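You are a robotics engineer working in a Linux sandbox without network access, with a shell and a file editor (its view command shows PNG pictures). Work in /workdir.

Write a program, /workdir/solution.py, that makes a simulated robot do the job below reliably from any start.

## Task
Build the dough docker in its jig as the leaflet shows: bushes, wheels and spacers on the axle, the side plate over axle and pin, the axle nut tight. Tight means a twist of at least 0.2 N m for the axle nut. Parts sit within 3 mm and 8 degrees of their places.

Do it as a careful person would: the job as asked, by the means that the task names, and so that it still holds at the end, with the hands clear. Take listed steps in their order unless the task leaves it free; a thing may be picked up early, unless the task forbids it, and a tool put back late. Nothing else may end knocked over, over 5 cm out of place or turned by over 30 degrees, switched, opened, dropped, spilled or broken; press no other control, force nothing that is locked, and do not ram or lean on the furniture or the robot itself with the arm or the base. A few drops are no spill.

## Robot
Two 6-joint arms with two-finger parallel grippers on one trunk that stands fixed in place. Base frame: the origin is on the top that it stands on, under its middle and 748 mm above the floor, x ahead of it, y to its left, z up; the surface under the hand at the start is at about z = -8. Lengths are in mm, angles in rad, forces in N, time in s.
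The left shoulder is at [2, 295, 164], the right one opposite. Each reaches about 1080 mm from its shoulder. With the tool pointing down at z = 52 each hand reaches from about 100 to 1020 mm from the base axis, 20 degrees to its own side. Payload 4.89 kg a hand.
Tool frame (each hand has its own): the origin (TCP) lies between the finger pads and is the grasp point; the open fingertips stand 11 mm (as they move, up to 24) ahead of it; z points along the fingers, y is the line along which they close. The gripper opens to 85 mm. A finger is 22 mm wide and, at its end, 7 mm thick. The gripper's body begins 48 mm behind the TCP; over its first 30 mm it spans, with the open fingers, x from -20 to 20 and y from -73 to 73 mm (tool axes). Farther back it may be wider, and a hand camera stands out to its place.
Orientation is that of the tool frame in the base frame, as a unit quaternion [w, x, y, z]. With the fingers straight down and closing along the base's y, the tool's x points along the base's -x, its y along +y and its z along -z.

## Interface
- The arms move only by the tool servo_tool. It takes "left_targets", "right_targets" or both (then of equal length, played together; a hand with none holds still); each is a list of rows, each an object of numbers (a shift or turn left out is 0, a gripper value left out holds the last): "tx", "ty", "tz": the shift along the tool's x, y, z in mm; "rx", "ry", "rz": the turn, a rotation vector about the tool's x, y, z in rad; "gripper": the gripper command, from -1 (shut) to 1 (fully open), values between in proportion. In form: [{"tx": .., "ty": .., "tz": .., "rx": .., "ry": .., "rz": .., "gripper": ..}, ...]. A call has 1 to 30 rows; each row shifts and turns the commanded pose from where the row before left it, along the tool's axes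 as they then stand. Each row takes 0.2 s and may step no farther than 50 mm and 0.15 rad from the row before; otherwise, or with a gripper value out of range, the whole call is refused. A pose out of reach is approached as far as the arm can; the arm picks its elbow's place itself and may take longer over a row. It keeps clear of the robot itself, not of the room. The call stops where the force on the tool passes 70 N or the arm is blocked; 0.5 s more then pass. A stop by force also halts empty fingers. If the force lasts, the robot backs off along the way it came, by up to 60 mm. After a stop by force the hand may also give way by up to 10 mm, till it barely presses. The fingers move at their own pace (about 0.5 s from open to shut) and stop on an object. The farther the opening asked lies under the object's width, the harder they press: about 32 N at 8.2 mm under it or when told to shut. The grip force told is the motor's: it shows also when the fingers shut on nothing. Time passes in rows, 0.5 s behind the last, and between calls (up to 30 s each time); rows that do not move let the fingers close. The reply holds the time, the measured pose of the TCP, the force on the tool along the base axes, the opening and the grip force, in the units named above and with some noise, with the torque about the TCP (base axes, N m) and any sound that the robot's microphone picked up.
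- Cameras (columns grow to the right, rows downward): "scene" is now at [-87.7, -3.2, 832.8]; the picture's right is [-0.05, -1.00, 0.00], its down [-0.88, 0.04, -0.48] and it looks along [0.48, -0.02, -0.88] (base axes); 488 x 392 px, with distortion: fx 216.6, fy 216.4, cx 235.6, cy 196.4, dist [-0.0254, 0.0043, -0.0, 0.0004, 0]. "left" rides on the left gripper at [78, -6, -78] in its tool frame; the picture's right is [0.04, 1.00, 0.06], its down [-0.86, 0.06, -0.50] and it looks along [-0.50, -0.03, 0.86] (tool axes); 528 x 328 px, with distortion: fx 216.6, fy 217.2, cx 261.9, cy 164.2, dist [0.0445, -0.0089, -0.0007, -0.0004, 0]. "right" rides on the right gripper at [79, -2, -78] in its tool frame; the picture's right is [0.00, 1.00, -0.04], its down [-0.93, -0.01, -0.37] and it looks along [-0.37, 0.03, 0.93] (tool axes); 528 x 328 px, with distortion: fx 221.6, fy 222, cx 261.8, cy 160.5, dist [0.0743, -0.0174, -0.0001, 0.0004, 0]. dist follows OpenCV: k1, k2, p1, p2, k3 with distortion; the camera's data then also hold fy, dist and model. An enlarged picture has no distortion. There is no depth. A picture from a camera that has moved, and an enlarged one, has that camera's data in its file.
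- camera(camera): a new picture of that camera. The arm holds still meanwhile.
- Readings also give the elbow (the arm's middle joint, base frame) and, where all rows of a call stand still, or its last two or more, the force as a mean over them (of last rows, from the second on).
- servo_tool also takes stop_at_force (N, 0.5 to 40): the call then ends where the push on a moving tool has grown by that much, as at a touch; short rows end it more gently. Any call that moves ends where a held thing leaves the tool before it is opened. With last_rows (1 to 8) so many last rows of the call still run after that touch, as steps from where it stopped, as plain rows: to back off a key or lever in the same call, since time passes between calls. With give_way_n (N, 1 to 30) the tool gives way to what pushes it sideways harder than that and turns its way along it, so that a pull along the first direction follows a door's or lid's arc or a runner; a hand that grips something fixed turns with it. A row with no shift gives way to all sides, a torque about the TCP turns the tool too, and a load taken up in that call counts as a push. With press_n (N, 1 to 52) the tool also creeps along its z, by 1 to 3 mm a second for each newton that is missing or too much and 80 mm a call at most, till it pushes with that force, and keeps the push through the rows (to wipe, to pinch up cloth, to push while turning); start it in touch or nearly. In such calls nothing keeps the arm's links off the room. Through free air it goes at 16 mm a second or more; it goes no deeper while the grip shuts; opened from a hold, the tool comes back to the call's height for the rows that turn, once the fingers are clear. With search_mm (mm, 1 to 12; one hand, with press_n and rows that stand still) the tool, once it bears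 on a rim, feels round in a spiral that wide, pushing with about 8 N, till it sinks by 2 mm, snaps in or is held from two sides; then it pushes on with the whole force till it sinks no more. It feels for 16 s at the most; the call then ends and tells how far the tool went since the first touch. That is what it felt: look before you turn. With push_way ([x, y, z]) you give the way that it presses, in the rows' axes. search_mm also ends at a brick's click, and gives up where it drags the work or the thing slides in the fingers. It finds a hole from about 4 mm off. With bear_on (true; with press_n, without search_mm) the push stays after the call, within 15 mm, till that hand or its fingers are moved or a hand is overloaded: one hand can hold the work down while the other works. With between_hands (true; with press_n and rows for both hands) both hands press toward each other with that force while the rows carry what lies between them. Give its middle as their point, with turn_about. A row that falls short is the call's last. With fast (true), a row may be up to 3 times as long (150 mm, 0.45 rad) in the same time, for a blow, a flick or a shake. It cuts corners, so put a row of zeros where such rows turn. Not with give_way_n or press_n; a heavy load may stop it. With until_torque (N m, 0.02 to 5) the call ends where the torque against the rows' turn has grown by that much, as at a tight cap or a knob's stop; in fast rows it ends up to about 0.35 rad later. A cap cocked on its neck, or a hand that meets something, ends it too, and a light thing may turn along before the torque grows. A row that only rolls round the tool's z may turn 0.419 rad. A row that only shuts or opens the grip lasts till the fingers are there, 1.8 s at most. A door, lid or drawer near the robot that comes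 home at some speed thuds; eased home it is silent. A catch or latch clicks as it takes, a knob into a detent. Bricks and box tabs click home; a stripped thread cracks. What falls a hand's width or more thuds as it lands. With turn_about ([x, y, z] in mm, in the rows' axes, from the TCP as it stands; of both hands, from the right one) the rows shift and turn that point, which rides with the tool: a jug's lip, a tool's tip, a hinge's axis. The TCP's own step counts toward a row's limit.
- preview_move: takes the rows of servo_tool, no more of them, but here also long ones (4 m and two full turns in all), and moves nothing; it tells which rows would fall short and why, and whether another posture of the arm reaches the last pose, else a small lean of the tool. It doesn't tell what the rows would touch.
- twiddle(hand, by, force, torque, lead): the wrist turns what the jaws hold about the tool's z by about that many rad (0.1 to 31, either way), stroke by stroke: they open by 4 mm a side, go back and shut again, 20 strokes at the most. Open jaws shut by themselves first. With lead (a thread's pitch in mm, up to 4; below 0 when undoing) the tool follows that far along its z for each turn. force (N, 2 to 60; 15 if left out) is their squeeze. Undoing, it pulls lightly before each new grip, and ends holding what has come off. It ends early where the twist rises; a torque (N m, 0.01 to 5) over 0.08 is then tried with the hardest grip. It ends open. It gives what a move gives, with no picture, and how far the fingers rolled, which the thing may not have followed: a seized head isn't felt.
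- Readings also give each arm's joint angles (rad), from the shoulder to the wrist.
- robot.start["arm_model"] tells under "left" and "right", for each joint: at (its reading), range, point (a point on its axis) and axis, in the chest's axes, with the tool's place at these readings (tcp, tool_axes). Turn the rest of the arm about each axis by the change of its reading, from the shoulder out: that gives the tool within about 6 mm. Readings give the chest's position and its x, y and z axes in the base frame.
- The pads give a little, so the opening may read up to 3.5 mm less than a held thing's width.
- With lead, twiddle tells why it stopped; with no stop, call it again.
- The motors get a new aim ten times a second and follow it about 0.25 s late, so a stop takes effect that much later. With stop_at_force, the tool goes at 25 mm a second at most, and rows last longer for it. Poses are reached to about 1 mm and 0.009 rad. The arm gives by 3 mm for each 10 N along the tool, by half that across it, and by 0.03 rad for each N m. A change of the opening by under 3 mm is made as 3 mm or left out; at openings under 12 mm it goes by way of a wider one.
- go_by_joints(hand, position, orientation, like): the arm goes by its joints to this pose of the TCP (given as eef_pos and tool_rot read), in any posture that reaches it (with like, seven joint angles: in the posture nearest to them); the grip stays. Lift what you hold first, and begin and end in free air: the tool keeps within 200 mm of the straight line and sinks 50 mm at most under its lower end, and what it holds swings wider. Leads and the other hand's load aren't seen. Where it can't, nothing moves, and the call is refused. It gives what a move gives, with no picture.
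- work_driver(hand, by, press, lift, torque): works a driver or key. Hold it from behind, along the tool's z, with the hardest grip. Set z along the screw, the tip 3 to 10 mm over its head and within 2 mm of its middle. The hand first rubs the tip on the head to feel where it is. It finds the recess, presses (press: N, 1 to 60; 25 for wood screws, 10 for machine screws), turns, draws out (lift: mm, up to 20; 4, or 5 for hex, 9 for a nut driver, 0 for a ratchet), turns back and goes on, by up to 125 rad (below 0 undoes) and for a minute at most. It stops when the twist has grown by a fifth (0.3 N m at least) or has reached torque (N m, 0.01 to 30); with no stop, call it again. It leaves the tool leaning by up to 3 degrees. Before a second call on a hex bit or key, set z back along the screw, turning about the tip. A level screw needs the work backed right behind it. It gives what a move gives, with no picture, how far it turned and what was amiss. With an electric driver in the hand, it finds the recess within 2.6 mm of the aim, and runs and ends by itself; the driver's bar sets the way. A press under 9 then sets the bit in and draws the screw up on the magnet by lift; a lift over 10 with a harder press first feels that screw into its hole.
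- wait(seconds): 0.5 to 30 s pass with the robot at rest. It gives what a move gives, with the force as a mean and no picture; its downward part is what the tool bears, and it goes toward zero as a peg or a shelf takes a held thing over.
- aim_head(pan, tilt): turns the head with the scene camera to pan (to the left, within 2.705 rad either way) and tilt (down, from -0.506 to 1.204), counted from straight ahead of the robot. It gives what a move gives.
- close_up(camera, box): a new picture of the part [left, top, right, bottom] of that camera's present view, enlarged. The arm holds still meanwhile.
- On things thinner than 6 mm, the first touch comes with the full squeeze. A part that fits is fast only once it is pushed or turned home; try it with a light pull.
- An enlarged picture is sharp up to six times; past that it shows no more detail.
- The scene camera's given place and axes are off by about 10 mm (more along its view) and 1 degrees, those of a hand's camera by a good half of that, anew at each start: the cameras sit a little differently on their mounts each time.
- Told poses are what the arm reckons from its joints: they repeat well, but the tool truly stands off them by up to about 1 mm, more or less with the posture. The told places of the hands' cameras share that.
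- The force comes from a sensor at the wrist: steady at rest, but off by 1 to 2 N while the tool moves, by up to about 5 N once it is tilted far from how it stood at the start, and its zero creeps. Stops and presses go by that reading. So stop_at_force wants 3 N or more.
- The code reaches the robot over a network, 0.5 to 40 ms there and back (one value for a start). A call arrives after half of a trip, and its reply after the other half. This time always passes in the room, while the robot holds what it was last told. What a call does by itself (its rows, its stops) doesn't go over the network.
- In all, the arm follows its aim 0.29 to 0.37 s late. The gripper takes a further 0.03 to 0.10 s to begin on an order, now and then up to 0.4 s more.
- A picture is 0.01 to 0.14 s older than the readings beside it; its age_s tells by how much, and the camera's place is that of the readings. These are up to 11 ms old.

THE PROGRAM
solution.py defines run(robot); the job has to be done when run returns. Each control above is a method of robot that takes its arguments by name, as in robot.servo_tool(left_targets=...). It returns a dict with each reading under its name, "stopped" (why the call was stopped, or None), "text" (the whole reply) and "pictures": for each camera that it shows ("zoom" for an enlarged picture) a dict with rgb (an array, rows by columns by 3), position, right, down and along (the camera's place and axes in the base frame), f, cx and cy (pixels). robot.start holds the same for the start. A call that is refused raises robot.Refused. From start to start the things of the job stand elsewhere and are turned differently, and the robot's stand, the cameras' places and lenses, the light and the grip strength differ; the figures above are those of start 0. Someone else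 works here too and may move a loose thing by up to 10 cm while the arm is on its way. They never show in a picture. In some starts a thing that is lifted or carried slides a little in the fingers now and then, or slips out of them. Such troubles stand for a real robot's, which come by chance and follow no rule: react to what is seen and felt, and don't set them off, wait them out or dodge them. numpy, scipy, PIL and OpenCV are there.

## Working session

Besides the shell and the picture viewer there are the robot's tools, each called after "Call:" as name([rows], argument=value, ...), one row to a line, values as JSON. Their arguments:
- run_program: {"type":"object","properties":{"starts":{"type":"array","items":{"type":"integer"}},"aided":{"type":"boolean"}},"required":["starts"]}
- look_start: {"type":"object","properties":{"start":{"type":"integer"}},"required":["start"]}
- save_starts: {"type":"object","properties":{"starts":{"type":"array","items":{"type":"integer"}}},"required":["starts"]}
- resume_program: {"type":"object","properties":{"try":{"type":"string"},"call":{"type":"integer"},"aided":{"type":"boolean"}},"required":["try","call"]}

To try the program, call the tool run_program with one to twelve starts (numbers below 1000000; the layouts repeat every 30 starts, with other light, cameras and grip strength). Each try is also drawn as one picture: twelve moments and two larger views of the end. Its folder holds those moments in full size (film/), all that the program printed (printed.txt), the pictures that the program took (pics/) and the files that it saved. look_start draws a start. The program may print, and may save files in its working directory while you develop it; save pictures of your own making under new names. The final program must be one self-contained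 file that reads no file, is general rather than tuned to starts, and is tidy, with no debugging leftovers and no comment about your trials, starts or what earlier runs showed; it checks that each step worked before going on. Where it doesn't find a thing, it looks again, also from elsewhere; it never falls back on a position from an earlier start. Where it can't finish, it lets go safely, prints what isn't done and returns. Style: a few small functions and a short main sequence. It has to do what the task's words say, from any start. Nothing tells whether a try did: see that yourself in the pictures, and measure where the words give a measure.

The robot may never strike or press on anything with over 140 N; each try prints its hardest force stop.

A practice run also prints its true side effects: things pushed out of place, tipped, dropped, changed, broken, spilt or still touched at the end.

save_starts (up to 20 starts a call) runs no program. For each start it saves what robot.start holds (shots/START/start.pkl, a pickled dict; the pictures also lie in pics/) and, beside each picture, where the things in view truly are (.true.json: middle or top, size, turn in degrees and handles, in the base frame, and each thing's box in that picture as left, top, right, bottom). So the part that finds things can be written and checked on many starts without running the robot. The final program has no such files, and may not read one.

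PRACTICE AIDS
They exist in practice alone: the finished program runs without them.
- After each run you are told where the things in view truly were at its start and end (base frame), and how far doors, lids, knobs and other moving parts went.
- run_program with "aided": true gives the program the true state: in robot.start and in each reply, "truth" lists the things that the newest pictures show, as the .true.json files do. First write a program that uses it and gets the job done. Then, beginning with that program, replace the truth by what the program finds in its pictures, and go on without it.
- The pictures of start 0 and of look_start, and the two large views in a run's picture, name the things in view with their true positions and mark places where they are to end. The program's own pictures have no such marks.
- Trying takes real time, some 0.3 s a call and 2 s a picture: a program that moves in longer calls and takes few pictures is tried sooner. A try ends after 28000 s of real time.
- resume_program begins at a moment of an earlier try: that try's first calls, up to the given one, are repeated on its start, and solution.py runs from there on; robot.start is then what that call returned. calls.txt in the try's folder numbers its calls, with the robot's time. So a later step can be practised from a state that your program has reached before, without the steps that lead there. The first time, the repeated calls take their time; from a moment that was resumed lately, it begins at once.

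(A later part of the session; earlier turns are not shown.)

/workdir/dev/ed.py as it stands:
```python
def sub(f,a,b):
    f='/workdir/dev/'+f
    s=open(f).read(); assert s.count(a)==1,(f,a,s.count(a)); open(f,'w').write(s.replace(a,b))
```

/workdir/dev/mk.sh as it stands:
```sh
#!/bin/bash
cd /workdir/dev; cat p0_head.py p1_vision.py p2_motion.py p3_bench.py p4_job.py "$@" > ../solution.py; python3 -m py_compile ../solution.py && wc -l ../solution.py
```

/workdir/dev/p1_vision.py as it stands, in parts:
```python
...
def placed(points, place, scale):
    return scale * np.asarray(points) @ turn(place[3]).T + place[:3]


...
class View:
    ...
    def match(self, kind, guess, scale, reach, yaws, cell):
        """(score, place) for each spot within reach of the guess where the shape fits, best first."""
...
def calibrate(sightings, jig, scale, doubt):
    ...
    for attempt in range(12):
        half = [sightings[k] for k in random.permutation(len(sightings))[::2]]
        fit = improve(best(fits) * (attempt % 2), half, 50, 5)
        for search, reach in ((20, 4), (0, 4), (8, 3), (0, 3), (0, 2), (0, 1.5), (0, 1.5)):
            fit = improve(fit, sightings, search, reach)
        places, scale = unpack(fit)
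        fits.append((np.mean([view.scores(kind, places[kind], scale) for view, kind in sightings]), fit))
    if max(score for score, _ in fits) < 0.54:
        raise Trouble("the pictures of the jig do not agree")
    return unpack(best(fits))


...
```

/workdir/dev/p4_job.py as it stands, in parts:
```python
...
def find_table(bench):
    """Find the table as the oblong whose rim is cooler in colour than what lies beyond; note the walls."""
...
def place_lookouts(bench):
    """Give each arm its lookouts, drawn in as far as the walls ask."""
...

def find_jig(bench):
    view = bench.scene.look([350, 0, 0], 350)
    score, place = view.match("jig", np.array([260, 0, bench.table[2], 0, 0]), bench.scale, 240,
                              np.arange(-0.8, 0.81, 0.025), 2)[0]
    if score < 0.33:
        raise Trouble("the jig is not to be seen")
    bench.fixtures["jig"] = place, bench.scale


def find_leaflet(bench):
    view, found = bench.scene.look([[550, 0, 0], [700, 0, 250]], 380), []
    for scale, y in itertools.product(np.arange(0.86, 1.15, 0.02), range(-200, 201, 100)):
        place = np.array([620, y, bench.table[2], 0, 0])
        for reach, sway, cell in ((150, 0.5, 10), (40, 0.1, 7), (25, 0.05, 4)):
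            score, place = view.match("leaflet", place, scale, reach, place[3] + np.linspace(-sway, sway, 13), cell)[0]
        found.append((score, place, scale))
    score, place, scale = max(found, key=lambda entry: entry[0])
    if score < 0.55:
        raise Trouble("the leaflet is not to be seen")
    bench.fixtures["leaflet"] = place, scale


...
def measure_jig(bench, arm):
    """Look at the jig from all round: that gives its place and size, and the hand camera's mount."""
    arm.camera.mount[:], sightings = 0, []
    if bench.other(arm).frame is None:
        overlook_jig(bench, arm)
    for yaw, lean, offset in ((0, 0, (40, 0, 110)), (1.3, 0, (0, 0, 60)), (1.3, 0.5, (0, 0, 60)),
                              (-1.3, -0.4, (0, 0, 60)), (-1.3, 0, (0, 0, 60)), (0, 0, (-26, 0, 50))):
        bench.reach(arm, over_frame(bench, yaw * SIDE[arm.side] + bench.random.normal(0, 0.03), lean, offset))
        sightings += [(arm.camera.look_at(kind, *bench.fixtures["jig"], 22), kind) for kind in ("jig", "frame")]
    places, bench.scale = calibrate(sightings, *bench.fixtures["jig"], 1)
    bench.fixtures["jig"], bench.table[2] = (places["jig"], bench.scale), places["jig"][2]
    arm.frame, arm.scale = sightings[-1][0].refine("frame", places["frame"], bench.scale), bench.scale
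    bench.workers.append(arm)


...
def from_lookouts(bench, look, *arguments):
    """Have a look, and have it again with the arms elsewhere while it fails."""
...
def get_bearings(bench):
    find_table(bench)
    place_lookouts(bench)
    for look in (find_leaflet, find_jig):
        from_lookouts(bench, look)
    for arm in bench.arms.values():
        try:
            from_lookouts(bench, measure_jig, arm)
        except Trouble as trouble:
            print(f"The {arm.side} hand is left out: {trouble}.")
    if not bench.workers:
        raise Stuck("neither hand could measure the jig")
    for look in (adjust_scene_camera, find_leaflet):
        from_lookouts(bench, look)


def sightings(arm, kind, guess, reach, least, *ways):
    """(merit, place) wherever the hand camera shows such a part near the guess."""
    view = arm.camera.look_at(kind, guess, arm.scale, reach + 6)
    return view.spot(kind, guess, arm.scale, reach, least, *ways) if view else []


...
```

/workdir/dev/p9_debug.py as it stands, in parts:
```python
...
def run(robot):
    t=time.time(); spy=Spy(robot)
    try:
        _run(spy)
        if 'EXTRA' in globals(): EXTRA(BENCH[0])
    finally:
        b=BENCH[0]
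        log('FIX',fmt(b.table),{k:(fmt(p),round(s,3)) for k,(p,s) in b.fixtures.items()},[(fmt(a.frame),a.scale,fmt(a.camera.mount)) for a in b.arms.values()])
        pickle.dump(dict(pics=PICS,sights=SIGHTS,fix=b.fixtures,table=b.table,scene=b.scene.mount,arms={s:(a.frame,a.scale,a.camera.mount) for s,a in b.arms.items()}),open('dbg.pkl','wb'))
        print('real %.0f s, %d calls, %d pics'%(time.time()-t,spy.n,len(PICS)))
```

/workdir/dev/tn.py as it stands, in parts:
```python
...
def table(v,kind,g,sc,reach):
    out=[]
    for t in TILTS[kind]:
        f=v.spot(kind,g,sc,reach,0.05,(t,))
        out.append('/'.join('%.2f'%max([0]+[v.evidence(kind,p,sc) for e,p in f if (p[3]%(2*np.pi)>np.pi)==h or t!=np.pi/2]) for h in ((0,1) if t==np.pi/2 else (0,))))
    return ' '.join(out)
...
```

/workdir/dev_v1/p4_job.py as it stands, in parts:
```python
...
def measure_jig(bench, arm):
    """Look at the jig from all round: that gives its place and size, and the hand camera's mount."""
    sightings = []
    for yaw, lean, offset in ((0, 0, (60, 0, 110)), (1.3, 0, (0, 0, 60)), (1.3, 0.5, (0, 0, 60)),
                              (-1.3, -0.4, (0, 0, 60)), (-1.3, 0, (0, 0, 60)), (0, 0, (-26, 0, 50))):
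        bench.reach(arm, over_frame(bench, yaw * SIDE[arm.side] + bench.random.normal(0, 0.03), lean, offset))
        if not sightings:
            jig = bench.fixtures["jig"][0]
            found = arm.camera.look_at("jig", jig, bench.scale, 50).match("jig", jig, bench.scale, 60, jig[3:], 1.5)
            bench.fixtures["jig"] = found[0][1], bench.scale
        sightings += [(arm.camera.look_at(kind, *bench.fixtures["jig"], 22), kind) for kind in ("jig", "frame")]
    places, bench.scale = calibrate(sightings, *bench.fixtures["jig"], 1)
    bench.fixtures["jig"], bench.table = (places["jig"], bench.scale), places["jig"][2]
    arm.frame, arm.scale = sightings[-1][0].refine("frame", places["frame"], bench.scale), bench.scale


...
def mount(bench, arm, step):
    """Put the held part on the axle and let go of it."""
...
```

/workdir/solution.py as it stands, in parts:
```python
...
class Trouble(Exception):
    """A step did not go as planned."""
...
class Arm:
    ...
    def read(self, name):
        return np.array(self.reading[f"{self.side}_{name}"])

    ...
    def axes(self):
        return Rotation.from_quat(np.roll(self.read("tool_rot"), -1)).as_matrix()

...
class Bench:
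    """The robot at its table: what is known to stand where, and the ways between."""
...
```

```bash
cd /workdir/dev; python3 - <<'E'
from ed import sub
sub('p4_job.py','''    view = bench.scene.look([350, 0, 0], 350)
    score, place = view.match("jig", np.array([260, 0, bench.table[2], 0, 0]), bench.scale, 240,
                              np.arange(-0.8, 0.81, 0.025), 2)[0]
''','''    view, yaws = bench.scene.look(bench.table[:3], 350), bench.table[3] + np.arange(-0.8, 0.81, 0.025)
    score, place = view.match("jig", on_table(bench, -80, 0), bench.scale, 240, yaws, 2)[0]
''')
sub('p4_job.py','''def find_jig(bench):
''','''def on_table(bench, x, y):
    """The place that lies so far from the table's middle, along the table's own axes."""
    return np.r_[placed([x, y, 0], bench.table, 1), bench.table[3:]]


def find_jig(bench):
''')
sub('p4_job.py','''bench.scene.look([[550, 0, 0], [700, 0, 250]], 380), []''','''bench.scene.look(placed([(210, 0, 0), (360, 0, 250)], bench.table, 1), 430), []''')
sub('p4_job.py','''        place = np.array([620, y, bench.table[2], 0, 0])
''','''        place = on_table(bench, 280, y)
''')
sub('p4_job.py','''    for look in (adjust_scene_camera, find_leaflet):
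        from_lookouts(bench, look)
''','''    for refinement in (adjust_scene_camera, find_leaflet):
        with suppress(Trouble):
            from_lookouts(bench, refinement)
''')
sub('p1_vision.py','''        raise Trouble("the pictures of the jig do not agree")
''','''        sightings[0][0].mount[:] = 0
        raise Trouble("the pictures of the jig do not agree")
''')
sub('p4_job.py','''    arm.camera.mount[:], sightings = 0, []
''','''    sightings = []
''')
E
cat > x_bear.py <<'E'

# ======== bearings only
def run(robot):
    b=Bench(robot)
    find_table(b); place_lookouts(b)
    for look in (find_leaflet, find_jig): from_lookouts(b, look)
E
./mk.sh x_bear.py; cd ..; python3 - <<'E'
s=open('solution.py').read()
s=s.replace('''    if score < 0.55:''','''    print("leaflet %.2f"%score, np.round(place[:2]), "%.0f"%(np.degrees(place[3])-90), "%.2f"%scale, "rival %.2f"%max([0]+[f[0] for f in found if np.linalg.norm((f[1]-place)[:2])>60]),end="; ")
    if score < 0.55:''')
s=s.replace('''    if score < 0.33:''','''    print("jig %.2f"%score, np.round(placed([84,0,0],place,1)[:2]), "%.0f"%(np.degrees(place[3])-90),end="; ")
    if score < 0.33:''')
open('solution.py','w').write(s)
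E
python3 -m py_compile solution.py; grep -c 'print("' solution.py
```

```text
1241 ../solution.py
2
```

Call:
run_program(starts=[47352,12,18,19,21,27,17,8,15,7,10,16])

```text
start 47352: the program ran to its end; ended at 9 s after 7 calls; force stops 0; side effects: none; picture: runs/038_start47352/film.png
truly, at the start (base frame, mm): pin wheel middle [239.0, 368.0, 1.0], turned 12.0 degrees; spacer ring middle [497.0, -57.0, -1.0], turned 32.0 degrees; pin wheel middle [228.0, -71.0, 1.0], turned 32.0 degrees; pin wheel middle [337.0, 345.0, 1.0], turned -172.0 degrees; spacer ring middle [163.0, 42.0, -1.0], turned 102.0 degrees; pin wheel middle [62.0, 259.0, 1.0], turned -57.0 degrees; spacer ring middle [319.0, -96.0, -1.0], turned 52.0 degrees; pin wheel middle [277.0, 24.0, 1.0], turned -120.0 degrees; end bush middle [406.0, 89.0, -1.0], turned 150.0 degrees; side plate middle [412.0, -102.0, -4.0], turned -107.0 degrees; axle nut middle [135.0, -181.0, 1.0], turned -73.0 degrees; leaflet middle [514.0, 353.0, 125.0], turned -78.0 degrees; docker frame middle [290.0, 162.0, 79.0], turned -75.0 degrees; wooden rest middle [421.0, 10.0, 2.0], turned -82.0 degrees
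truly, at the end (base frame, mm): end bush middle [106.0, 204.0, -1.0], turned 85.0 degrees; pin wheel middle [239.0, 368.0, 1.0], turned 12.0 degrees; spacer ring middle [497.0, -57.0, -1.0], turned 32.0 degrees; pin wheel middle [228.0, -71.0, 1.0], turned 32.0 degrees; spacer ring middle [90.0, 17.0, -1.0], turned 153.0 degrees; pin wheel middle [337.0, 345.0, 1.0], turned -172.0 degrees; spacer ring middle [163.0, 42.0, -1.0], turned 102.0 degrees; pin wheel middle [62.0, 259.0, 1.0], turned -57.0 degrees; spacer ring middle [319.0, -96.0, -1.0], turned 52.0 degrees; pin wheel middle [277.0, 24.0, 1.0], turned -120.0 degrees; end bush middle [406.0, 89.0, -1.0], turned 150.0 degrees; side plate middle [412.0, -102.0, -4.0], turned -107.0 degrees; axle nut middle [135.0, -181.0, 1.0], turned -73.0 degrees; leaflet middle [514.0, 353.0, 125.0], turned -78.0 degrees
leaflet 0.87 [516. 357.] -77 0.98 rival 0.47; jig 0.57 [292. 167.] -75;

start 12: the program ran to its end; ended at 9 s after 7 calls; force stops 0; side effects: none; picture: runs/038_start12/film.png
truly, at the start (base frame, mm): end bush middle [106.0, 204.0, -1.0], turned 85.0 degrees; pin wheel middle [239.0, 368.0, 1.0], turned 12.0 degrees; spacer ring middle [497.0, -57.0, -1.0], turned 32.0 degrees; pin wheel middle [228.0, -71.0, 1.0], turned 32.0 degrees; pin wheel middle [337.0, 345.0, 1.0], turned -172.0 degrees; spacer ring middle [163.0, 42.0, -1.0], turned 102.0 degrees; pin wheel middle [62.0, 259.0, 1.0], turned -57.0 degrees; spacer ring middle [319.0, -96.0, -1.0], turned 52.0 degrees; pin wheel middle [277.0, 24.0, 1.0], turned -120.0 degrees; end bush middle [406.0, 89.0, -1.0], turned 150.0 degrees; side plate middle [412.0, -102.0, -4.0], turned -107.0 degrees; axle nut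 middle [135.0, -181.0, 1.0], turned -73.0 degrees; leaflet middle [514.0, 353.0, 125.0], turned -78.0 degrees; docker frame middle [290.0, 162.0, 79.0], turned -75.0 degrees; wooden rest middle [421.0, 10.0, 2.0], turned -82.0 degrees
truly, at the end (base frame, mm): end bush middle [106.0, 204.0, -1.0], turned 85.0 degrees; pin wheel middle [239.0, 368.0, 1.0], turned 12.0 degrees; spacer ring middle [497.0, -57.0, -1.0], turned 32.0 degrees; pin wheel middle [228.0, -71.0, 1.0], turned 32.0 degrees; pin wheel middle [337.0, 345.0, 1.0], turned -172.0 degrees; spacer ring middle [163.0, 42.0, -1.0], turned 102.0 degrees; pin wheel middle [62.0, 259.0, 1.0], turned -57.0 degrees; spacer ring middle [319.0, -96.0, -1.0], turned 52.0 degrees; pin wheel middle [277.0, 24.0, 1.0], turned -120.0 degrees; end bush middle [406.0, 89.0, -1.0], turned 150.0 degrees; side plate middle [412.0, -102.0, -4.0], turned -107.0 degrees; axle nut middle [135.0, -181.0, 1.0], turned -73.0 degrees; leaflet middle [514.0, 353.0, 125.0], turned -78.0 degrees
leaflet 0.87 [506. 351.] -79 0.98 rival 0.48; jig 0.56 [280. 157.] -76;

start 18: the program ran to its end; ended at 9 s after 7 calls; force stops 0; side effects: none; picture: runs/038_start18/film.png
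truly, at the start (base frame, mm): end bush middle [356.0, -104.0, 2.0], turned -126.0 degrees; pin wheel middle [414.0, -247.0, 4.0], turned -21.0 degrees; spacer ring middle [320.0, -20.0, 2.0], turned -126.0 degrees; spacer ring middle [452.0, -184.0, 2.0], turned -105.0 degrees; pin wheel middle [170.0, -22.0, 4.0], turned -67.0 degrees; spacer ring middle [334.0, -70.0, 2.0], turned -98.0 degrees; pin wheel middle [236.0, 243.0, 4.0], turned 37.0 degrees; spacer ring middle [361.0, -325.0, 2.0], turned -66.0 degrees; pin wheel middle [320.0, 138.0, 4.0], turned -72.0 degrees; end bush middle [438.0, -326.0, 2.0], turned 107.0 degrees; side plate middle [260.0, -217.0, 0.0], turned -25.0 degrees; axle nut middle [166.0, 119.0, 5.0], turned -117.0 degrees; leaflet middle [643.0, -15.0, 132.0], turned -80.0 degrees; docker frame middle [375.0, 52.0, 87.0], turned -81.0 degrees; wooden rest middle [437.0, -44.0, 4.0], turned -139.0 degrees
truly, at the end (base frame, mm): end bush middle [356.0, -104.0, 2.0], turned -126.0 degrees; pin wheel middle [414.0, -247.0, 4.0], turned -21.0 degrees; spacer ring middle [320.0, -20.0, 2.0], turned -126.0 degrees; pin wheel middle [90.0, 283.0, 4.0], turned 67.0 degrees; spacer ring middle [452.0, -184.0, 2.0], turned -105.0 degrees; pin wheel middle [170.0, -22.0, 4.0], turned -67.0 degrees; spacer ring middle [334.0, -70.0, 2.0], turned -98.0 degrees; pin wheel middle [236.0, 243.0, 4.0], turned 37.0 degrees; spacer ring middle [361.0, -325.0, 2.0], turned -66.0 degrees; pin wheel middle [320.0, 138.0, 4.0], turned -72.0 degrees; end bush middle [438.0, -326.0, 2.0], turned 107.0 degrees; side plate middle [260.0, -217.0, 0.0], turned -25.0 degrees; axle nut middle [166.0, 119.0, 5.0], turned -117.0 degrees
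leaflet 0.88 [604. -20.] -80 0.98 rival 0.49; jig 0.60 [351.  47.] -81;

start 19: the program ran to its end; ended at 8 s after 7 calls; force stops 0; side effects: none; picture: runs/038_start19/film.png
truly, at the start (base frame, mm): end bush middle [334.0, 65.0, 2.0], turned 142.0 degrees; pin wheel middle [329.0, -293.0, 4.0], turned 1.0 degrees; spacer ring middle [388.0, -234.0, 2.0], turned -13.0 degrees; pin wheel middle [344.0, -132.0, 4.0], turned -136.0 degrees; spacer ring middle [252.0, 33.0, 2.0], turned -141.0 degrees; pin wheel middle [392.0, 199.0, 4.0], turned 9.0 degrees; spacer ring middle [166.0, -69.0, 2.0], turned 113.0 degrees; pin wheel middle [463.0, 97.0, 4.0], turned -76.0 degrees; spacer ring middle [495.0, -155.0, 2.0], turned -53.0 degrees; pin wheel middle [215.0, 245.0, 4.0], turned -130.0 degrees; end bush middle [535.0, -255.0, 2.0], turned -37.0 degrees; side plate middle [286.0, 153.0, 0.0], turned 3.0 degrees; axle nut middle [253.0, -189.0, 4.0], turned -26.0 degrees; leaflet middle [628.0, 117.0, 124.0], turned -84.0 degrees; docker frame middle [353.0, -17.0, 84.0], turned -79.0 degrees
truly, at the end (base frame, mm): end bush middle [334.0, 65.0, 2.0], turned 142.0 degrees; pin wheel middle [329.0, -293.0, 4.0], turned 1.0 degrees; spacer ring middle [388.0, -234.0, 2.0], turned -13.0 degrees; pin wheel middle [344.0, -132.0, 4.0], turned -136.0 degrees; spacer ring middle [252.0, 33.0, 2.0], turned -141.0 degrees; pin wheel middle [392.0, 199.0, 4.0], turned 9.0 degrees; spacer ring middle [166.0, -69.0, 2.0], turned 113.0 degrees; pin wheel middle [463.0, 97.0, 4.0], turned -76.0 degrees; spacer ring middle [495.0, -155.0, 2.0], turned -53.0 degrees; pin wheel middle [215.0, 245.0, 4.0], turned -130.0 degrees; end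 bush middle [535.0, -255.0, 2.0], turned -37.0 degrees; side plate middle [286.0, 153.0, 0.0], turned 3.0 degrees; axle nut middle [253.0, -189.0, 4.0], turned -26.0 degrees; leaflet middle [628.0, 117.0, 124.0], turned -84.0 degrees
leaflet 0.80 [659. 106.] -84 0.96 rival 0.37; jig 0.61 [376. -29.] -80;

start 21: the program ran to its end; ended at 9 s after 7 calls; force stops 0; side effects: none; picture: runs/038_start21/film.png
truly, at the start (base frame, mm): end bush middle [303.0, 9.0, 4.0], turned -20.0 degrees; pin wheel middle [404.0, 14.0, 6.0], turned -114.0 degrees; spacer ring middle [312.0, -226.0, 4.0], turned -165.0 degrees; pin wheel middle [162.0, 209.0, 6.0], turned -92.0 degrees; spacer ring middle [171.0, -218.0, 4.0], turned 117.0 degrees; pin wheel middle [325.0, 119.0, 6.0], turned -86.0 degrees; pin wheel middle [427.0, 191.0, 6.0], turned 50.0 degrees; spacer ring middle [325.0, -455.0, 4.0], turned -117.0 degrees; pin wheel middle [472.0, -346.0, 6.0], turned -99.0 degrees; end bush middle [268.0, -280.0, 4.0], turned 50.0 degrees; axle nut middle [291.0, 233.0, 7.0], turned -150.0 degrees; leaflet middle [663.0, -206.0, 125.0], turned -90.0 degrees; docker frame middle [373.0, -117.0, 90.0], turned -95.0 degrees; wooden rest middle [414.0, -262.0, 6.0], turned -64.0 degrees
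truly, at the end (base frame, mm): end bush middle [303.0, 9.0, 4.0], turned -20.0 degrees; pin wheel middle [404.0, 14.0, 6.0], turned -114.0 degrees; spacer ring middle [312.0, -226.0, 4.0], turned -165.0 degrees; pin wheel middle [162.0, 209.0, 6.0], turned -92.0 degrees; spacer ring middle [171.0, -218.0, 4.0], turned 117.0 degrees; pin wheel middle [325.0, 119.0, 6.0], turned -86.0 degrees; pin wheel middle [427.0, 191.0, 6.0], turned 50.0 degrees; spacer ring middle [325.0, -455.0, 4.0], turned -117.0 degrees; pin wheel middle [472.0, -346.0, 6.0], turned -99.0 degrees; end bush middle [268.0, -280.0, 4.0], turned 50.0 degrees; axle nut middle [291.0, 233.0, 7.0], turned -150.0 degrees; leaflet middle [663.0, -206.0, 125.0], turned -90.0 degrees; wooden rest middle [414.0, -262.0, 6.0], turned -64.0 degrees; docker frame middle [373.0, -117.0, 90.0], turned -95.0 degrees
leaflet 0.90 [ 645. -210.] -91 0.94 rival 0.43; jig 0.54 [ 354. -118.] -96;

start 27: the program ran to its end; ended at 9 s after 7 calls; force stops 0; side effects: none; picture: runs/038_start27/film.png
truly, at the start (base frame, mm): 
truly, at the end (base frame, mm): end bush middle [211.0, -250.0, -5.0], turned -7.0 degrees; pin wheel middle [292.0, 71.0, -3.0], turned -140.0 degrees; spacer ring middle [326.0, 179.0, -5.0], turned -7.0 degrees; pin wheel middle [461.0, 136.0, -3.0], turned 174.0 degrees; spacer ring middle [118.0, -137.0, -5.0], turned 130.0 degrees; pin wheel middle [246.0, -431.0, -3.0], turned 75.0 degrees; spacer ring middle [266.0, 15.0, -5.0], turned 166.0 degrees; pin wheel middle [373.0, -224.0, -3.0], turned -74.0 degrees; pin wheel middle [262.0, 302.0, -3.0], turned 167.0 degrees; end bush middle [299.0, -376.0, -5.0], turned 94.0 degrees; side plate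 middle [89.0, -264.0, -8.0], turned -161.0 degrees; axle nut middle [155.0, 21.0, -3.0], turned 84.0 degrees; leaflet middle [558.0, -160.0, 123.0], turned -105.0 degrees
leaflet 0.93 [ 539. -157.] -103 0.98 rival 0.49; jig 0.53 [ 256. -111.] -103;

start 17: the program ran to its end; ended at 9 s after 7 calls; force stops 0; side effects: none; picture: runs/038_start17/film.png
truly, at the start (base frame, mm): 
truly, at the end (base frame, mm): end bush middle [307.0, -304.0, 1.0], turned 77.0 degrees; pin wheel middle [183.0, -157.0, 3.0], turned 25.0 degrees; spacer ring middle [163.0, -264.0, 1.0], turned -47.0 degrees; pin wheel middle [215.0, 90.0, 3.0], turned 55.0 degrees; spacer ring middle [103.0, 20.0, 1.0], turned 148.0 degrees; pin wheel middle [15.0, 170.0, 3.0], turned 69.0 degrees; spacer ring middle [361.0, -23.0, 1.0], turned 120.0 degrees; pin wheel middle [302.0, 148.0, 3.0], turned 176.0 degrees; pin wheel middle [183.0, 254.0, 3.0], turned -47.0 degrees; end bush middle [309.0, -23.0, 1.0], turned -53.0 degrees; side plate middle [313.0, 57.0, -1.0], turned -95.0 degrees; axle nut middle [254.0, -163.0, 3.0], turned -132.0 degrees; leaflet middle [524.0, -129.0, 131.0], turned -105.0 degrees
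leaflet 0.93 [ 534. -126.] -105 1.02 rival 0.51; jig 0.61 [262. -69.] -104;

start 8: the program ran to its end; ended at 9 s after 7 calls; force stops 0; side effects: none; picture: runs/038_start8/film.png
truly, at the start (base frame, mm): 
truly, at the end (base frame, mm): 
leaflet 0.87 [695. -72.] -87 1.04 rival 0.52; jig 0.62 [402. -60.] -88;

start 15: the program ran to its end; ended at 9 s after 7 calls; force stops 0; side effects: none; picture: runs/038_start15/film.png
truly, at the start (base frame, mm): 
truly, at the end (base frame, mm): end bush middle [569.0, -264.0, 1.0], turned 30.0 degrees; pin wheel middle [395.0, 282.0, 3.0], turned 157.0 degrees; spacer ring middle [424.0, -56.0, 1.0], turned 111.0 degrees; pin wheel middle [473.0, 149.0, 3.0], turned -81.0 degrees; spacer ring middle [409.0, 178.0, 1.0], turned -61.0 degrees; pin wheel middle [185.0, -24.0, 3.0], turned -86.0 degrees; spacer ring middle [362.0, 162.0, 1.0], turned 169.0 degrees; pin wheel middle [511.0, -190.0, 3.0], turned -160.0 degrees; spacer ring middle [119.0, -176.0, 1.0], turned 158.0 degrees; pin wheel middle [277.0, 306.0, 3.0], turned -72.0 degrees; end bush middle [539.0, 38.0, 1.0], turned 113.0 degrees; side plate middle [275.0, -356.0, -2.0], turned -70.0 degrees; axle nut middle [219.0, 98.0, 3.0], turned 159.0 degrees; leaflet middle [642.0, 135.0, 120.0], turned -80.0 degrees
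leaflet 0.85 [663. 146.] -80 0.96 rival 0.44; jig 0.53 [380.  23.] -78;

start 7: the program ran to its end; ended at 10 s after 7 calls; force stops 0; side effects: none; picture: runs/038_start7/film.png
truly, at the start (base frame, mm): pin wheel middle [174.0, 104.0, 7.0], turned -157.0 degrees; spacer ring middle [284.0, -260.0, 5.0], turned 62.0 degrees; pin wheel middle [330.0, -185.0, 7.0], turned 92.0 degrees; spacer ring middle [447.0, -323.0, 5.0], turned 51.0 degrees; pin wheel middle [206.0, 213.0, 7.0], turned -176.0 degrees; spacer ring middle [127.0, -283.0, 5.0], turned 165.0 degrees; pin wheel middle [437.0, 281.0, 7.0], turned -23.0 degrees; pin wheel middle [384.0, 76.0, 7.0], turned 128.0 degrees; end bush middle [465.0, -74.0, 5.0], turned 28.0 degrees; side plate middle [297.0, -359.0, 2.0], turned 160.0 degrees; axle nut middle [365.0, -250.0, 7.0], turned 119.0 degrees; leaflet middle [627.0, -74.0, 140.0], turned -86.0 degrees; docker frame middle [339.0, -21.0, 91.0], turned -84.0 degrees; wooden rest middle [453.0, -171.0, 24.0], turned -79.0 degrees
truly, at the end (base frame, mm): end bush middle [269.0, 104.0, 5.0], turned -88.0 degrees; pin wheel middle [174.0, 104.0, 7.0], turned -157.0 degrees; spacer ring middle [284.0, -260.0, 5.0], turned 62.0 degrees; pin wheel middle [330.0, -185.0, 7.0], turned 92.0 degrees; spacer ring middle [447.0, -323.0, 5.0], turned 51.0 degrees; pin wheel middle [206.0, 213.0, 7.0], turned -176.0 degrees; pin wheel middle [437.0, 281.0, 7.0], turned -23.0 degrees; pin wheel middle [384.0, 76.0, 7.0], turned 128.0 degrees; end bush middle [465.0, -74.0, 5.0], turned 28.0 degrees; side plate middle [297.0, -359.0, 2.0], turned 160.0 degrees; axle nut middle [365.0, -250.0, 7.0], turned 119.0 degrees;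 wooden rest middle [453.0, -171.0, 24.0], turned -79.0 degrees
leaflet 0.94 [630. -67.] -87 1.04 rival 0.52; jig 0.51 [342. -14.] -84;

start 10: the program ran to its end; ended at 9 s after 7 calls; force stops 0; side effects: none; picture: runs/038_start10/film.png
truly, at the start (base frame, mm): end bush middle [494.0, -19.0, 4.0], turned -88.0 degrees; pin wheel middle [201.0, -159.0, 6.0], turned -31.0 degrees; spacer ring middle [240.0, 180.0, 4.0], turned -39.0 degrees; pin wheel middle [298.0, -81.0, 6.0], turned -172.0 degrees; spacer ring middle [348.0, 222.0, 4.0], turned 130.0 degrees; pin wheel middle [147.0, 324.0, 6.0], turned -53.0 degrees; spacer ring middle [389.0, -16.0, 4.0], turned -5.0 degrees; pin wheel middle [423.0, 232.0, 6.0], turned 41.0 degrees; spacer ring middle [383.0, -315.0, 4.0], turned -149.0 degrees; pin wheel middle [167.0, 193.0, 6.0], turned 131.0 degrees; end bush middle [358.0, -49.0, 4.0], turned -125.0 degrees; side plate middle [244.0, -108.0, 2.0], turned 124.0 degrees; axle nut middle [301.0, -178.0, 7.0], turned 30.0 degrees; leaflet middle [617.0, 187.0, 124.0], turned -73.0 degrees; docker frame middle [355.0, 65.0, 86.0], turned -81.0 degrees; wooden rest middle [437.0, -129.0, 7.0], turned -109.0 degrees
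truly, at the end (base frame, mm): end bush middle [494.0, -19.0, 4.0], turned -88.0 degrees; pin wheel middle [201.0, -159.0, 6.0], turned -31.0 degrees; spacer ring middle [240.0, 180.0, 4.0], turned -39.0 degrees; pin wheel middle [298.0, -81.0, 6.0], turned -172.0 degrees; spacer ring middle [348.0, 222.0, 4.0], turned 130.0 degrees; spacer ring middle [389.0, -16.0, 4.0], turned -5.0 degrees; pin wheel middle [423.0, 232.0, 6.0], turned 41.0 degrees; spacer ring middle [383.0, -315.0, 4.0], turned -149.0 degrees; pin wheel middle [167.0, 193.0, 6.0], turned 131.0 degrees; end bush middle [358.0, -49.0, 4.0], turned -125.0 degrees; side plate middle [244.0, -108.0, 2.0], turned 124.0 degrees; axle nut middle [301.0, -178.0, 7.0], turned 30.0 degrees; leaflet middle [617.0, 187.0, 124.0], turned -73.0 degrees
leaflet 0.92 [619. 189.] -74 0.92 rival 0.42; jig 0.59 [364.  71.] -80;

start 16: the program ran to its end; ended at 9 s after 7 calls; force stops 0; side effects: none; picture: runs/038_start16/film.png
truly, at the start (base frame, mm): end bush middle [535.0, -208.0, -2.0], turned -154.0 degrees; pin wheel middle [424.0, -166.0, 0.0], turned 155.0 degrees; spacer ring middle [298.0, -254.0, -2.0], turned 98.0 degrees; pin wheel middle [323.0, 183.0, 0.0], turned 26.0 degrees; spacer ring middle [174.0, -116.0, -2.0], turned 106.0 degrees; pin wheel middle [257.0, 320.0, 0.0], turned -172.0 degrees; spacer ring middle [178.0, 84.0, -2.0], turned 160.0 degrees; pin wheel middle [167.0, -3.0, 0.0], turned -1.0 degrees; spacer ring middle [306.0, -17.0, -2.0], turned 150.0 degrees; pin wheel middle [228.0, 165.0, 0.0], turned -120.0 degrees; end bush middle [505.0, -132.0, -2.0], turned -74.0 degrees; side plate middle [269.0, 319.0, 9.0], turned 131.0 degrees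; leaflet middle [578.0, 149.0, 126.0], turned -78.0 degrees; docker frame middle [356.0, 72.0, 82.0], turned -77.0 degrees; wooden rest middle [444.0, -30.0, 0.0], turned -63.0 degrees
truly, at the end (base frame, mm): end bush middle [535.0, -208.0, -2.0], turned -154.0 degrees; pin wheel middle [424.0, -166.0, 0.0], turned 155.0 degrees; spacer ring middle [298.0, -254.0, -2.0], turned 98.0 degrees; pin wheel middle [323.0, 183.0, 0.0], turned 26.0 degrees; spacer ring middle [174.0, -116.0, -2.0], turned 106.0 degrees; pin wheel middle [257.0, 320.0, 0.0], turned -172.0 degrees; spacer ring middle [178.0, 84.0, -2.0], turned 160.0 degrees; pin wheel middle [167.0, -3.0, 0.0], turned -1.0 degrees; spacer ring middle [306.0, -17.0, -2.0], turned 150.0 degrees; pin wheel middle [228.0, 165.0, 0.0], turned -120.0 degrees; end bush middle [505.0, -132.0, -2.0], turned -74.0 degrees; side plate middle [269.0, 319.0, 9.0], turned 131.0 degrees; axle nut middle [182.0, 284.0, 0.0], turned 153.0 degrees; leaflet middle [578.0, 149.0, 126.0], turned -78.0 degrees
leaflet 0.89 [558. 137.] -80 0.96 rival 0.47; jig 0.58 [346.  65.] -78;
```

```bash
cd /workdir/dev; python3 - <<'E'
from ed import sub
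sub('p4_job.py','if score < 0.55:','if score < 0.62:')
sub('p9_debug.py',"pickle.dump(dict(pics=PICS,sights","pickle.dump(dict(pics=[{k:v for k,v in p.items() if k!='rgb'} for p in PICS],sights")
E
./mk.sh p9_debug.py; grep -n "score < " ../solution.py
```

```text
1300 ../solution.py
797:    if score < 0.33:
810:    if score < 0.62:
```

Call:
run_program(starts=[47352,56240,51796,59573,60684,61795,62906,64017])

```text
start 47352: the program ran to its end; ended at 2416 s after 1218 calls; force stops 0; side effects: none; picture: runs/039_start47352/film.png
truly, at the start (base frame, mm): pin wheel middle [239.0, 368.0, 1.0], turned 12.0 degrees; spacer ring middle [497.0, -57.0, -1.0], turned 32.0 degrees; pin wheel middle [228.0, -71.0, 1.0], turned 32.0 degrees; pin wheel middle [337.0, 345.0, 1.0], turned -172.0 degrees; spacer ring middle [163.0, 42.0, -1.0], turned 102.0 degrees; pin wheel middle [62.0, 259.0, 1.0], turned -57.0 degrees; spacer ring middle [319.0, -96.0, -1.0], turned 52.0 degrees; pin wheel middle [277.0, 24.0, 1.0], turned -120.0 degrees; end bush middle [406.0, 89.0, -1.0], turned 150.0 degrees; side plate middle [412.0, -102.0, -4.0], turned -107.0 degrees; axle nut middle [135.0, -181.0, 1.0], turned -73.0 degrees; leaflet middle [514.0, 353.0, 125.0], turned -78.0 degrees; docker frame middle [290.0, 162.0, 79.0], turned -75.0 degrees; wooden rest middle [421.0, 10.0, 2.0], turned -82.0 degrees
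truly, at the end (base frame, mm): end bush middle [212.0, 140.0, 129.0], turned 86.0 degrees; pin wheel middle [212.0, 140.0, 96.0], turned 24.0 degrees; spacer ring middle [212.0, 140.0, 107.0], turned 15.0 degrees; pin wheel middle [212.0, 140.0, 51.0], turned 60.0 degrees; pin wheel middle [212.0, 140.0, 29.0], turned -105.0 degrees; pin wheel middle [212.0, 140.0, 118.0], turned -30.0 degrees; spacer ring middle [212.0, 140.0, 40.0], turned 50.0 degrees; pin wheel middle [212.0, 140.0, 74.0], turned -102.0 degrees; end bush middle [212.0, 140.0, 18.0], turned 75.0 degrees; side plate middle [235.0, 146.0, 138.0], turned -165.0 degrees; axle nut middle [212.0, 140.0, 147.0], turned -3.0 degrees; leaflet middle [514.0, 353.0, 125.0], turned -78.0 degrees
step 2: the fingers missed the wheel
step 5: the spacer slipped out of the fingers
step 7: the fingers missed the spacer
step 7: the fingers missed the spacer
step 7: the fingers missed the spacer
step 13: the nut slipped out of the fingers
step 13: the right hand finds no clear way
real 4656 s, 1218 calls, 578 pics

start 56240: the program ran to its end; ended at 1366 s after 748 calls; force stops 0; side effects: none; picture: runs/039_start56240/film.png
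truly, at the start (base frame, mm): pin wheel middle [312.0, 407.0, 1.0], turned 107.0 degrees; spacer ring middle [177.0, 121.0, -1.0], turned -99.0 degrees; pin wheel middle [129.0, 80.0, 1.0], turned 34.0 degrees; spacer ring middle [373.0, -71.0, -1.0], turned 94.0 degrees; pin wheel middle [292.0, 119.0, 1.0], turned 131.0 degrees; spacer ring middle [496.0, -289.0, -1.0], turned 124.0 degrees; pin wheel middle [432.0, 154.0, 1.0], turned 137.0 degrees; spacer ring middle [244.0, -282.0, -1.0], turned 124.0 degrees; pin wheel middle [638.0, -200.0, 1.0], turned 35.0 degrees; side plate middle [274.0, 245.0, 7.0], turned 96.0 degrees; axle nut middle [271.0, -126.0, 2.0], turned -13.0 degrees; leaflet middle [629.0, 90.0, 129.0], turned -84.0 degrees; docker frame middle [365.0, 13.0, 84.0], turned -80.0 degrees; wooden rest middle [464.0, -185.0, 1.0], turned -49.0 degrees
truly, at the end (base frame, mm): end bush middle [282.0, -3.0, 136.0], turned 133.0 degrees; pin wheel middle [282.0, -3.0, 125.0], turned 109.0 degrees; pin wheel middle [282.0, -3.0, 78.0], turned 36.0 degrees; pin wheel middle [282.0, -2.0, 55.0], turned 163.0 degrees; spacer ring middle [281.0, -3.0, 43.0], turned 119.0 degrees; pin wheel middle [282.0, -2.0, 31.0], turned 146.0 degrees; pin wheel middle [282.0, -3.0, 101.0], turned -88.0 degrees; side plate middle [307.0, 2.0, 145.0], turned -170.0 degrees; axle nut middle [282.0, -2.0, 155.0], turned -89.0 degrees
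step 3: the spacer slipped out of the fingers
real 2516 s, 748 calls, 348 pics

start 51796: the program ran to its end; ended at 1422 s after 715 calls; force stops 0; side effects: none; picture: runs/039_start51796/film.png
truly, at the start (base frame, mm): end bush middle [535.0, -208.0, -2.0], turned -154.0 degrees; pin wheel middle [424.0, -166.0, 0.0], turned 155.0 degrees; spacer ring middle [298.0, -254.0, -2.0], turned 98.0 degrees; pin wheel middle [323.0, 183.0, 0.0], turned 26.0 degrees; spacer ring middle [174.0, -116.0, -2.0], turned 106.0 degrees; pin wheel middle [257.0, 320.0, 0.0], turned -172.0 degrees; spacer ring middle [178.0, 84.0, -2.0], turned 160.0 degrees; pin wheel middle [167.0, -3.0, 0.0], turned -1.0 degrees; spacer ring middle [306.0, -17.0, -2.0], turned 150.0 degrees; pin wheel middle [228.0, 165.0, 0.0], turned -120.0 degrees; end bush middle [505.0, -132.0, -2.0], turned -74.0 degrees; side plate middle [269.0, 319.0, 9.0], turned 131.0 degrees; leaflet middle [578.0, 149.0, 126.0], turned -78.0 degrees; wooden rest middle [444.0, -30.0, 0.0], turned -63.0 degrees; docker frame middle [356.0, 72.0, 82.0], turned -77.0 degrees
truly, at the end (base frame, mm): pin wheel middle [274.0, 54.0, 76.0], turned 149.0 degrees; pin wheel middle [274.0, 53.0, 30.0], turned 39.0 degrees; pin wheel middle [274.0, 53.0, 123.0], turned 110.0 degrees; pin wheel middle [274.0, 54.0, 100.0], turned -16.0 degrees; pin wheel middle [274.0, 53.0, 53.0], turned -85.0 degrees; end bush middle [274.0, 53.0, 135.0], turned -60.0 degrees; side plate middle [298.0, 59.0, 144.0], turned -167.0 degrees; axle nut middle [274.0, 53.0, 153.0], turned 46.0 degrees; leaflet middle [578.0, 149.0, 126.0], turned -78.0 degrees
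real 2692 s, 715 calls, 317 pics

start 59573: the program ran to its end; ended at 2499 s after 1139 calls; force stops 0; side effects: none; picture: runs/039_start59573/film.png
truly, at the start (base frame, mm): end bush middle [320.0, -361.0, 0.0], turned 4.0 degrees; pin wheel middle [376.0, 257.0, 2.0], turned -8.0 degrees; spacer ring middle [468.0, -147.0, 0.0], turned 49.0 degrees; pin wheel middle [125.0, 25.0, 2.0], turned -158.0 degrees; spacer ring middle [349.0, -188.0, 0.0], turned 54.0 degrees; pin wheel middle [271.0, -76.0, 2.0], turned 89.0 degrees; spacer ring middle [362.0, -282.0, 0.0], turned 157.0 degrees; pin wheel middle [168.0, -273.0, 2.0], turned -137.0 degrees; spacer ring middle [295.0, 131.0, 0.0], turned -2.0 degrees; pin wheel middle [216.0, 324.0, 2.0], turned -38.0 degrees; end bush middle [434.0, -233.0, 0.0], turned -58.0 degrees; side plate middle [140.0, 5.0, 8.0], turned -94.0 degrees; axle nut middle [407.0, 167.0, 2.0], turned -109.0 degrees; leaflet middle [615.0, 21.0, 138.0], turned -88.0 degrees; wooden rest middle [389.0, -80.0, 1.0], turned -108.0 degrees; docker frame middle [358.0, 32.0, 85.0], turned -89.0 degrees
truly, at the end (base frame, mm): pin wheel middle [272.0, 31.0, 32.0], turned -8.0 degrees; spacer ring middle [272.0, 31.0, 90.0], turned 48.0 degrees; pin wheel middle [272.0, 31.0, 126.0], turned 30.0 degrees; pin wheel middle [273.0, 31.0, 55.0], turned 45.0 degrees; pin wheel middle [272.0, 31.0, 102.0], turned -132.0 degrees; pin wheel middle [273.0, 31.0, 79.0], turned -44.0 degrees; end bush middle [272.0, 31.0, 137.0], turned -48.0 degrees; side plate middle [298.0, 31.0, 146.0], turned -179.0 degrees; axle nut middle [272.0, 31.0, 156.0], turned 158.0 degrees
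step 6: the wheel has slid in the fingers
step 10: the wheel is not where it was seen
step 10: the fingers missed the plate
step 13: the nut has slid in the fingers
real 4290 s, 1139 calls, 638 pics

start 60684: the program ran to its end; ended at 897 s after 492 calls; force stops 0; side effects: none; picture: runs/039_start60684/film.png
truly, at the start (base frame, mm): end bush middle [441.0, -157.0, -3.0], turned -38.0 degrees; pin wheel middle [102.0, -93.0, -1.0], turned -122.0 degrees; spacer ring middle [238.0, -64.0, -3.0], turned 45.0 degrees; pin wheel middle [183.0, 35.0, -1.0], turned -104.0 degrees; spacer ring middle [117.0, -231.0, -3.0], turned -169.0 degrees; pin wheel middle [300.0, 392.0, -1.0], turned -71.0 degrees; spacer ring middle [347.0, -59.0, -3.0], turned 93.0 degrees; pin wheel middle [222.0, 147.0, -1.0], turned -133.0 degrees; spacer ring middle [273.0, -319.0, -3.0], turned -90.0 degrees; pin wheel middle [321.0, 262.0, -1.0], turned 137.0 degrees; end bush middle [354.0, -213.0, -3.0], turned -13.0 degrees; side plate middle [198.0, -122.0, -5.0], turned 169.0 degrees; axle nut middle [189.0, -217.0, 0.0], turned 2.0 degrees; docker frame middle [332.0, 27.0, 83.0], turned -102.0 degrees; leaflet middle [616.0, 57.0, 123.0], turned -104.0 degrees; wooden rest middle [309.0, -131.0, -1.0], turned -62.0 degrees
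truly, at the end (base frame, mm): end bush middle [248.0, 44.0, 136.0], turned -100.0 degrees; pin wheel middle [248.0, 44.0, 53.0], turned -146.0 degrees; pin wheel middle [248.0, 44.0, 124.0], turned -127.0 degrees; pin wheel middle [248.0, 44.0, 101.0], turned -73.0 degrees; spacer ring middle [249.0, 45.0, 89.0], turned 15.0 degrees; pin wheel middle [248.0, 44.0, 77.0], turned 160.0 degrees; pin wheel middle [249.0, 44.0, 30.0], turned 123.0 degrees; end bush middle [248.0, 44.0, 18.0], turned -9.0 degrees; side plate middle [273.0, 39.0, 145.0], turned 169.0 degrees; axle nut middle [248.0, 44.0, 155.0], turned 154.0 degrees
step 1: the fingers missed the bush
real 1562 s, 492 calls, 122 pics

start 61795: the program ran to its end; ended at 869 s after 487 calls; force stops 0; side effects: none; picture: runs/039_start61795/film.png
truly, at the start (base frame, mm): pin wheel middle [-2.0, 88.0, -1.0], turned 89.0 degrees; pin wheel middle [223.0, 93.0, -1.0], turned 18.0 degrees; pin wheel middle [297.0, 177.0, -1.0], turned -62.0 degrees; spacer ring middle [54.0, -186.0, -3.0], turned -84.0 degrees; pin wheel middle [117.0, 108.0, -1.0], turned -5.0 degrees; spacer ring middle [497.0, -31.0, -3.0], turned -80.0 degrees; pin wheel middle [397.0, 106.0, -1.0], turned -153.0 degrees; end bush middle [341.0, -354.0, -3.0], turned -64.0 degrees; side plate middle [116.0, -115.0, -5.0], turned 179.0 degrees; axle nut middle [297.0, -161.0, 0.0], turned -111.0 degrees; leaflet middle [616.0, 60.0, 136.0], turned -79.0 degrees; docker frame middle [327.0, -3.0, 78.0], turned -81.0 degrees; wooden rest middle [451.0, -115.0, -1.0], turned -62.0 degrees
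truly, at the end (base frame, mm): end bush middle [248.0, -16.0, 127.0], turned 130.0 degrees; pin wheel middle [247.0, -16.0, 116.0], turned 141.0 degrees; pin wheel middle [247.0, -16.0, 72.0], turned 34.0 degrees; spacer ring middle [247.0, -16.0, 39.0], turned -97.0 degrees; pin wheel middle [247.0, -16.0, 94.0], turned -91.0 degrees; side plate middle [271.0, -12.0, 136.0], turned -171.0 degrees; axle nut middle [247.0, -16.0, 145.0], turned -48.0 degrees
step 13: the nut is not where it was seen
real 1691 s, 487 calls, 121 pics

start 62906: the program ran to its end; ended at 1588 s after 512 calls; force stops 0; side effects: none; picture: runs/039_start62906/film.png
truly, at the start (base frame, mm): pin wheel middle [198.0, 253.0, 1.0], turned -69.0 degrees; spacer ring middle [256.0, -207.0, -1.0], turned 110.0 degrees; pin wheel middle [156.0, 129.0, 1.0], turned 103.0 degrees; spacer ring middle [385.0, -239.0, -1.0], turned -52.0 degrees; pin wheel middle [410.0, 234.0, 1.0], turned 22.0 degrees; spacer ring middle [305.0, 264.0, -1.0], turned -120.0 degrees; pin wheel middle [432.0, 341.0, 1.0], turned 38.0 degrees; spacer ring middle [169.0, 44.0, -1.0], turned 76.0 degrees; pin wheel middle [431.0, 137.0, 1.0], turned -60.0 degrees; side plate middle [313.0, -102.0, -3.0], turned 128.0 degrees; axle nut middle [347.0, -101.0, 1.0], turned 40.0 degrees; wooden rest middle [466.0, -87.0, 1.0], turned -79.0 degrees; leaflet middle [662.0, 55.0, 135.0], turned -86.0 degrees; docker frame middle [370.0, 57.0, 79.0], turned -89.0 degrees
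truly, at the end (base frame, mm): end bush middle [290.0, 55.0, 128.0], turned 17.0 degrees; pin wheel middle [290.0, 55.0, 117.0], turned -76.0 degrees; pin wheel middle [290.0, 55.0, 73.0], turned 101.0 degrees; spacer ring middle [290.0, 55.0, 62.0], turned -50.0 degrees; pin wheel middle [290.0, 55.0, 51.0], turned 47.0 degrees; spacer ring middle [290.0, 55.0, 40.0], turned -116.0 degrees; pin wheel middle [289.0, 55.0, 29.0], turned 27.0 degrees; pin wheel middle [290.0, 55.0, 95.0], turned 48.0 degrees; side plate middle [313.0, 55.0, 137.0], turned 2.0 degrees; axle nut middle [290.0, 55.0, 146.0], turned 57.0 degrees
real 5323 s, 512 calls, 110 pics

start 64017: the program ran to its end; ended at 1451 s after 793 calls; force stops 3, the hardest at 70 N; side effects: none; picture: runs/039_start64017/film.png
truly, at the start (base frame, mm): 
truly, at the end (base frame, mm): end bush middle [199.0, -93.0, 125.0], turned -38.0 degrees; pin wheel middle [199.0, -92.0, 47.0], turned 175.0 degrees; pin wheel middle [199.0, -93.0, 25.0], turned 161.0 degrees; pin wheel middle [199.0, -93.0, 114.0], turned 49.0 degrees; pin wheel middle [199.0, -93.0, 69.0], turned 164.0 degrees; pin wheel middle [199.0, -93.0, 91.0], turned -148.0 degrees; side plate middle [222.0, -98.0, 134.0], turned 166.0 degrees; axle nut middle [199.0, -93.0, 143.0], turned 86.0 degrees; leaflet middle [558.0, -160.0, 123.0], turned -105.0 degrees
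step 9: the fingers missed the spacer
step 9: the spacer slipped out of the fingers
step 9: the spacer slipped out of the fingers
step 9: the spacer slipped out of the fingers
step 9: the spacer slipped out of the fingers
real 2387 s, 793 calls, 271 pics
```

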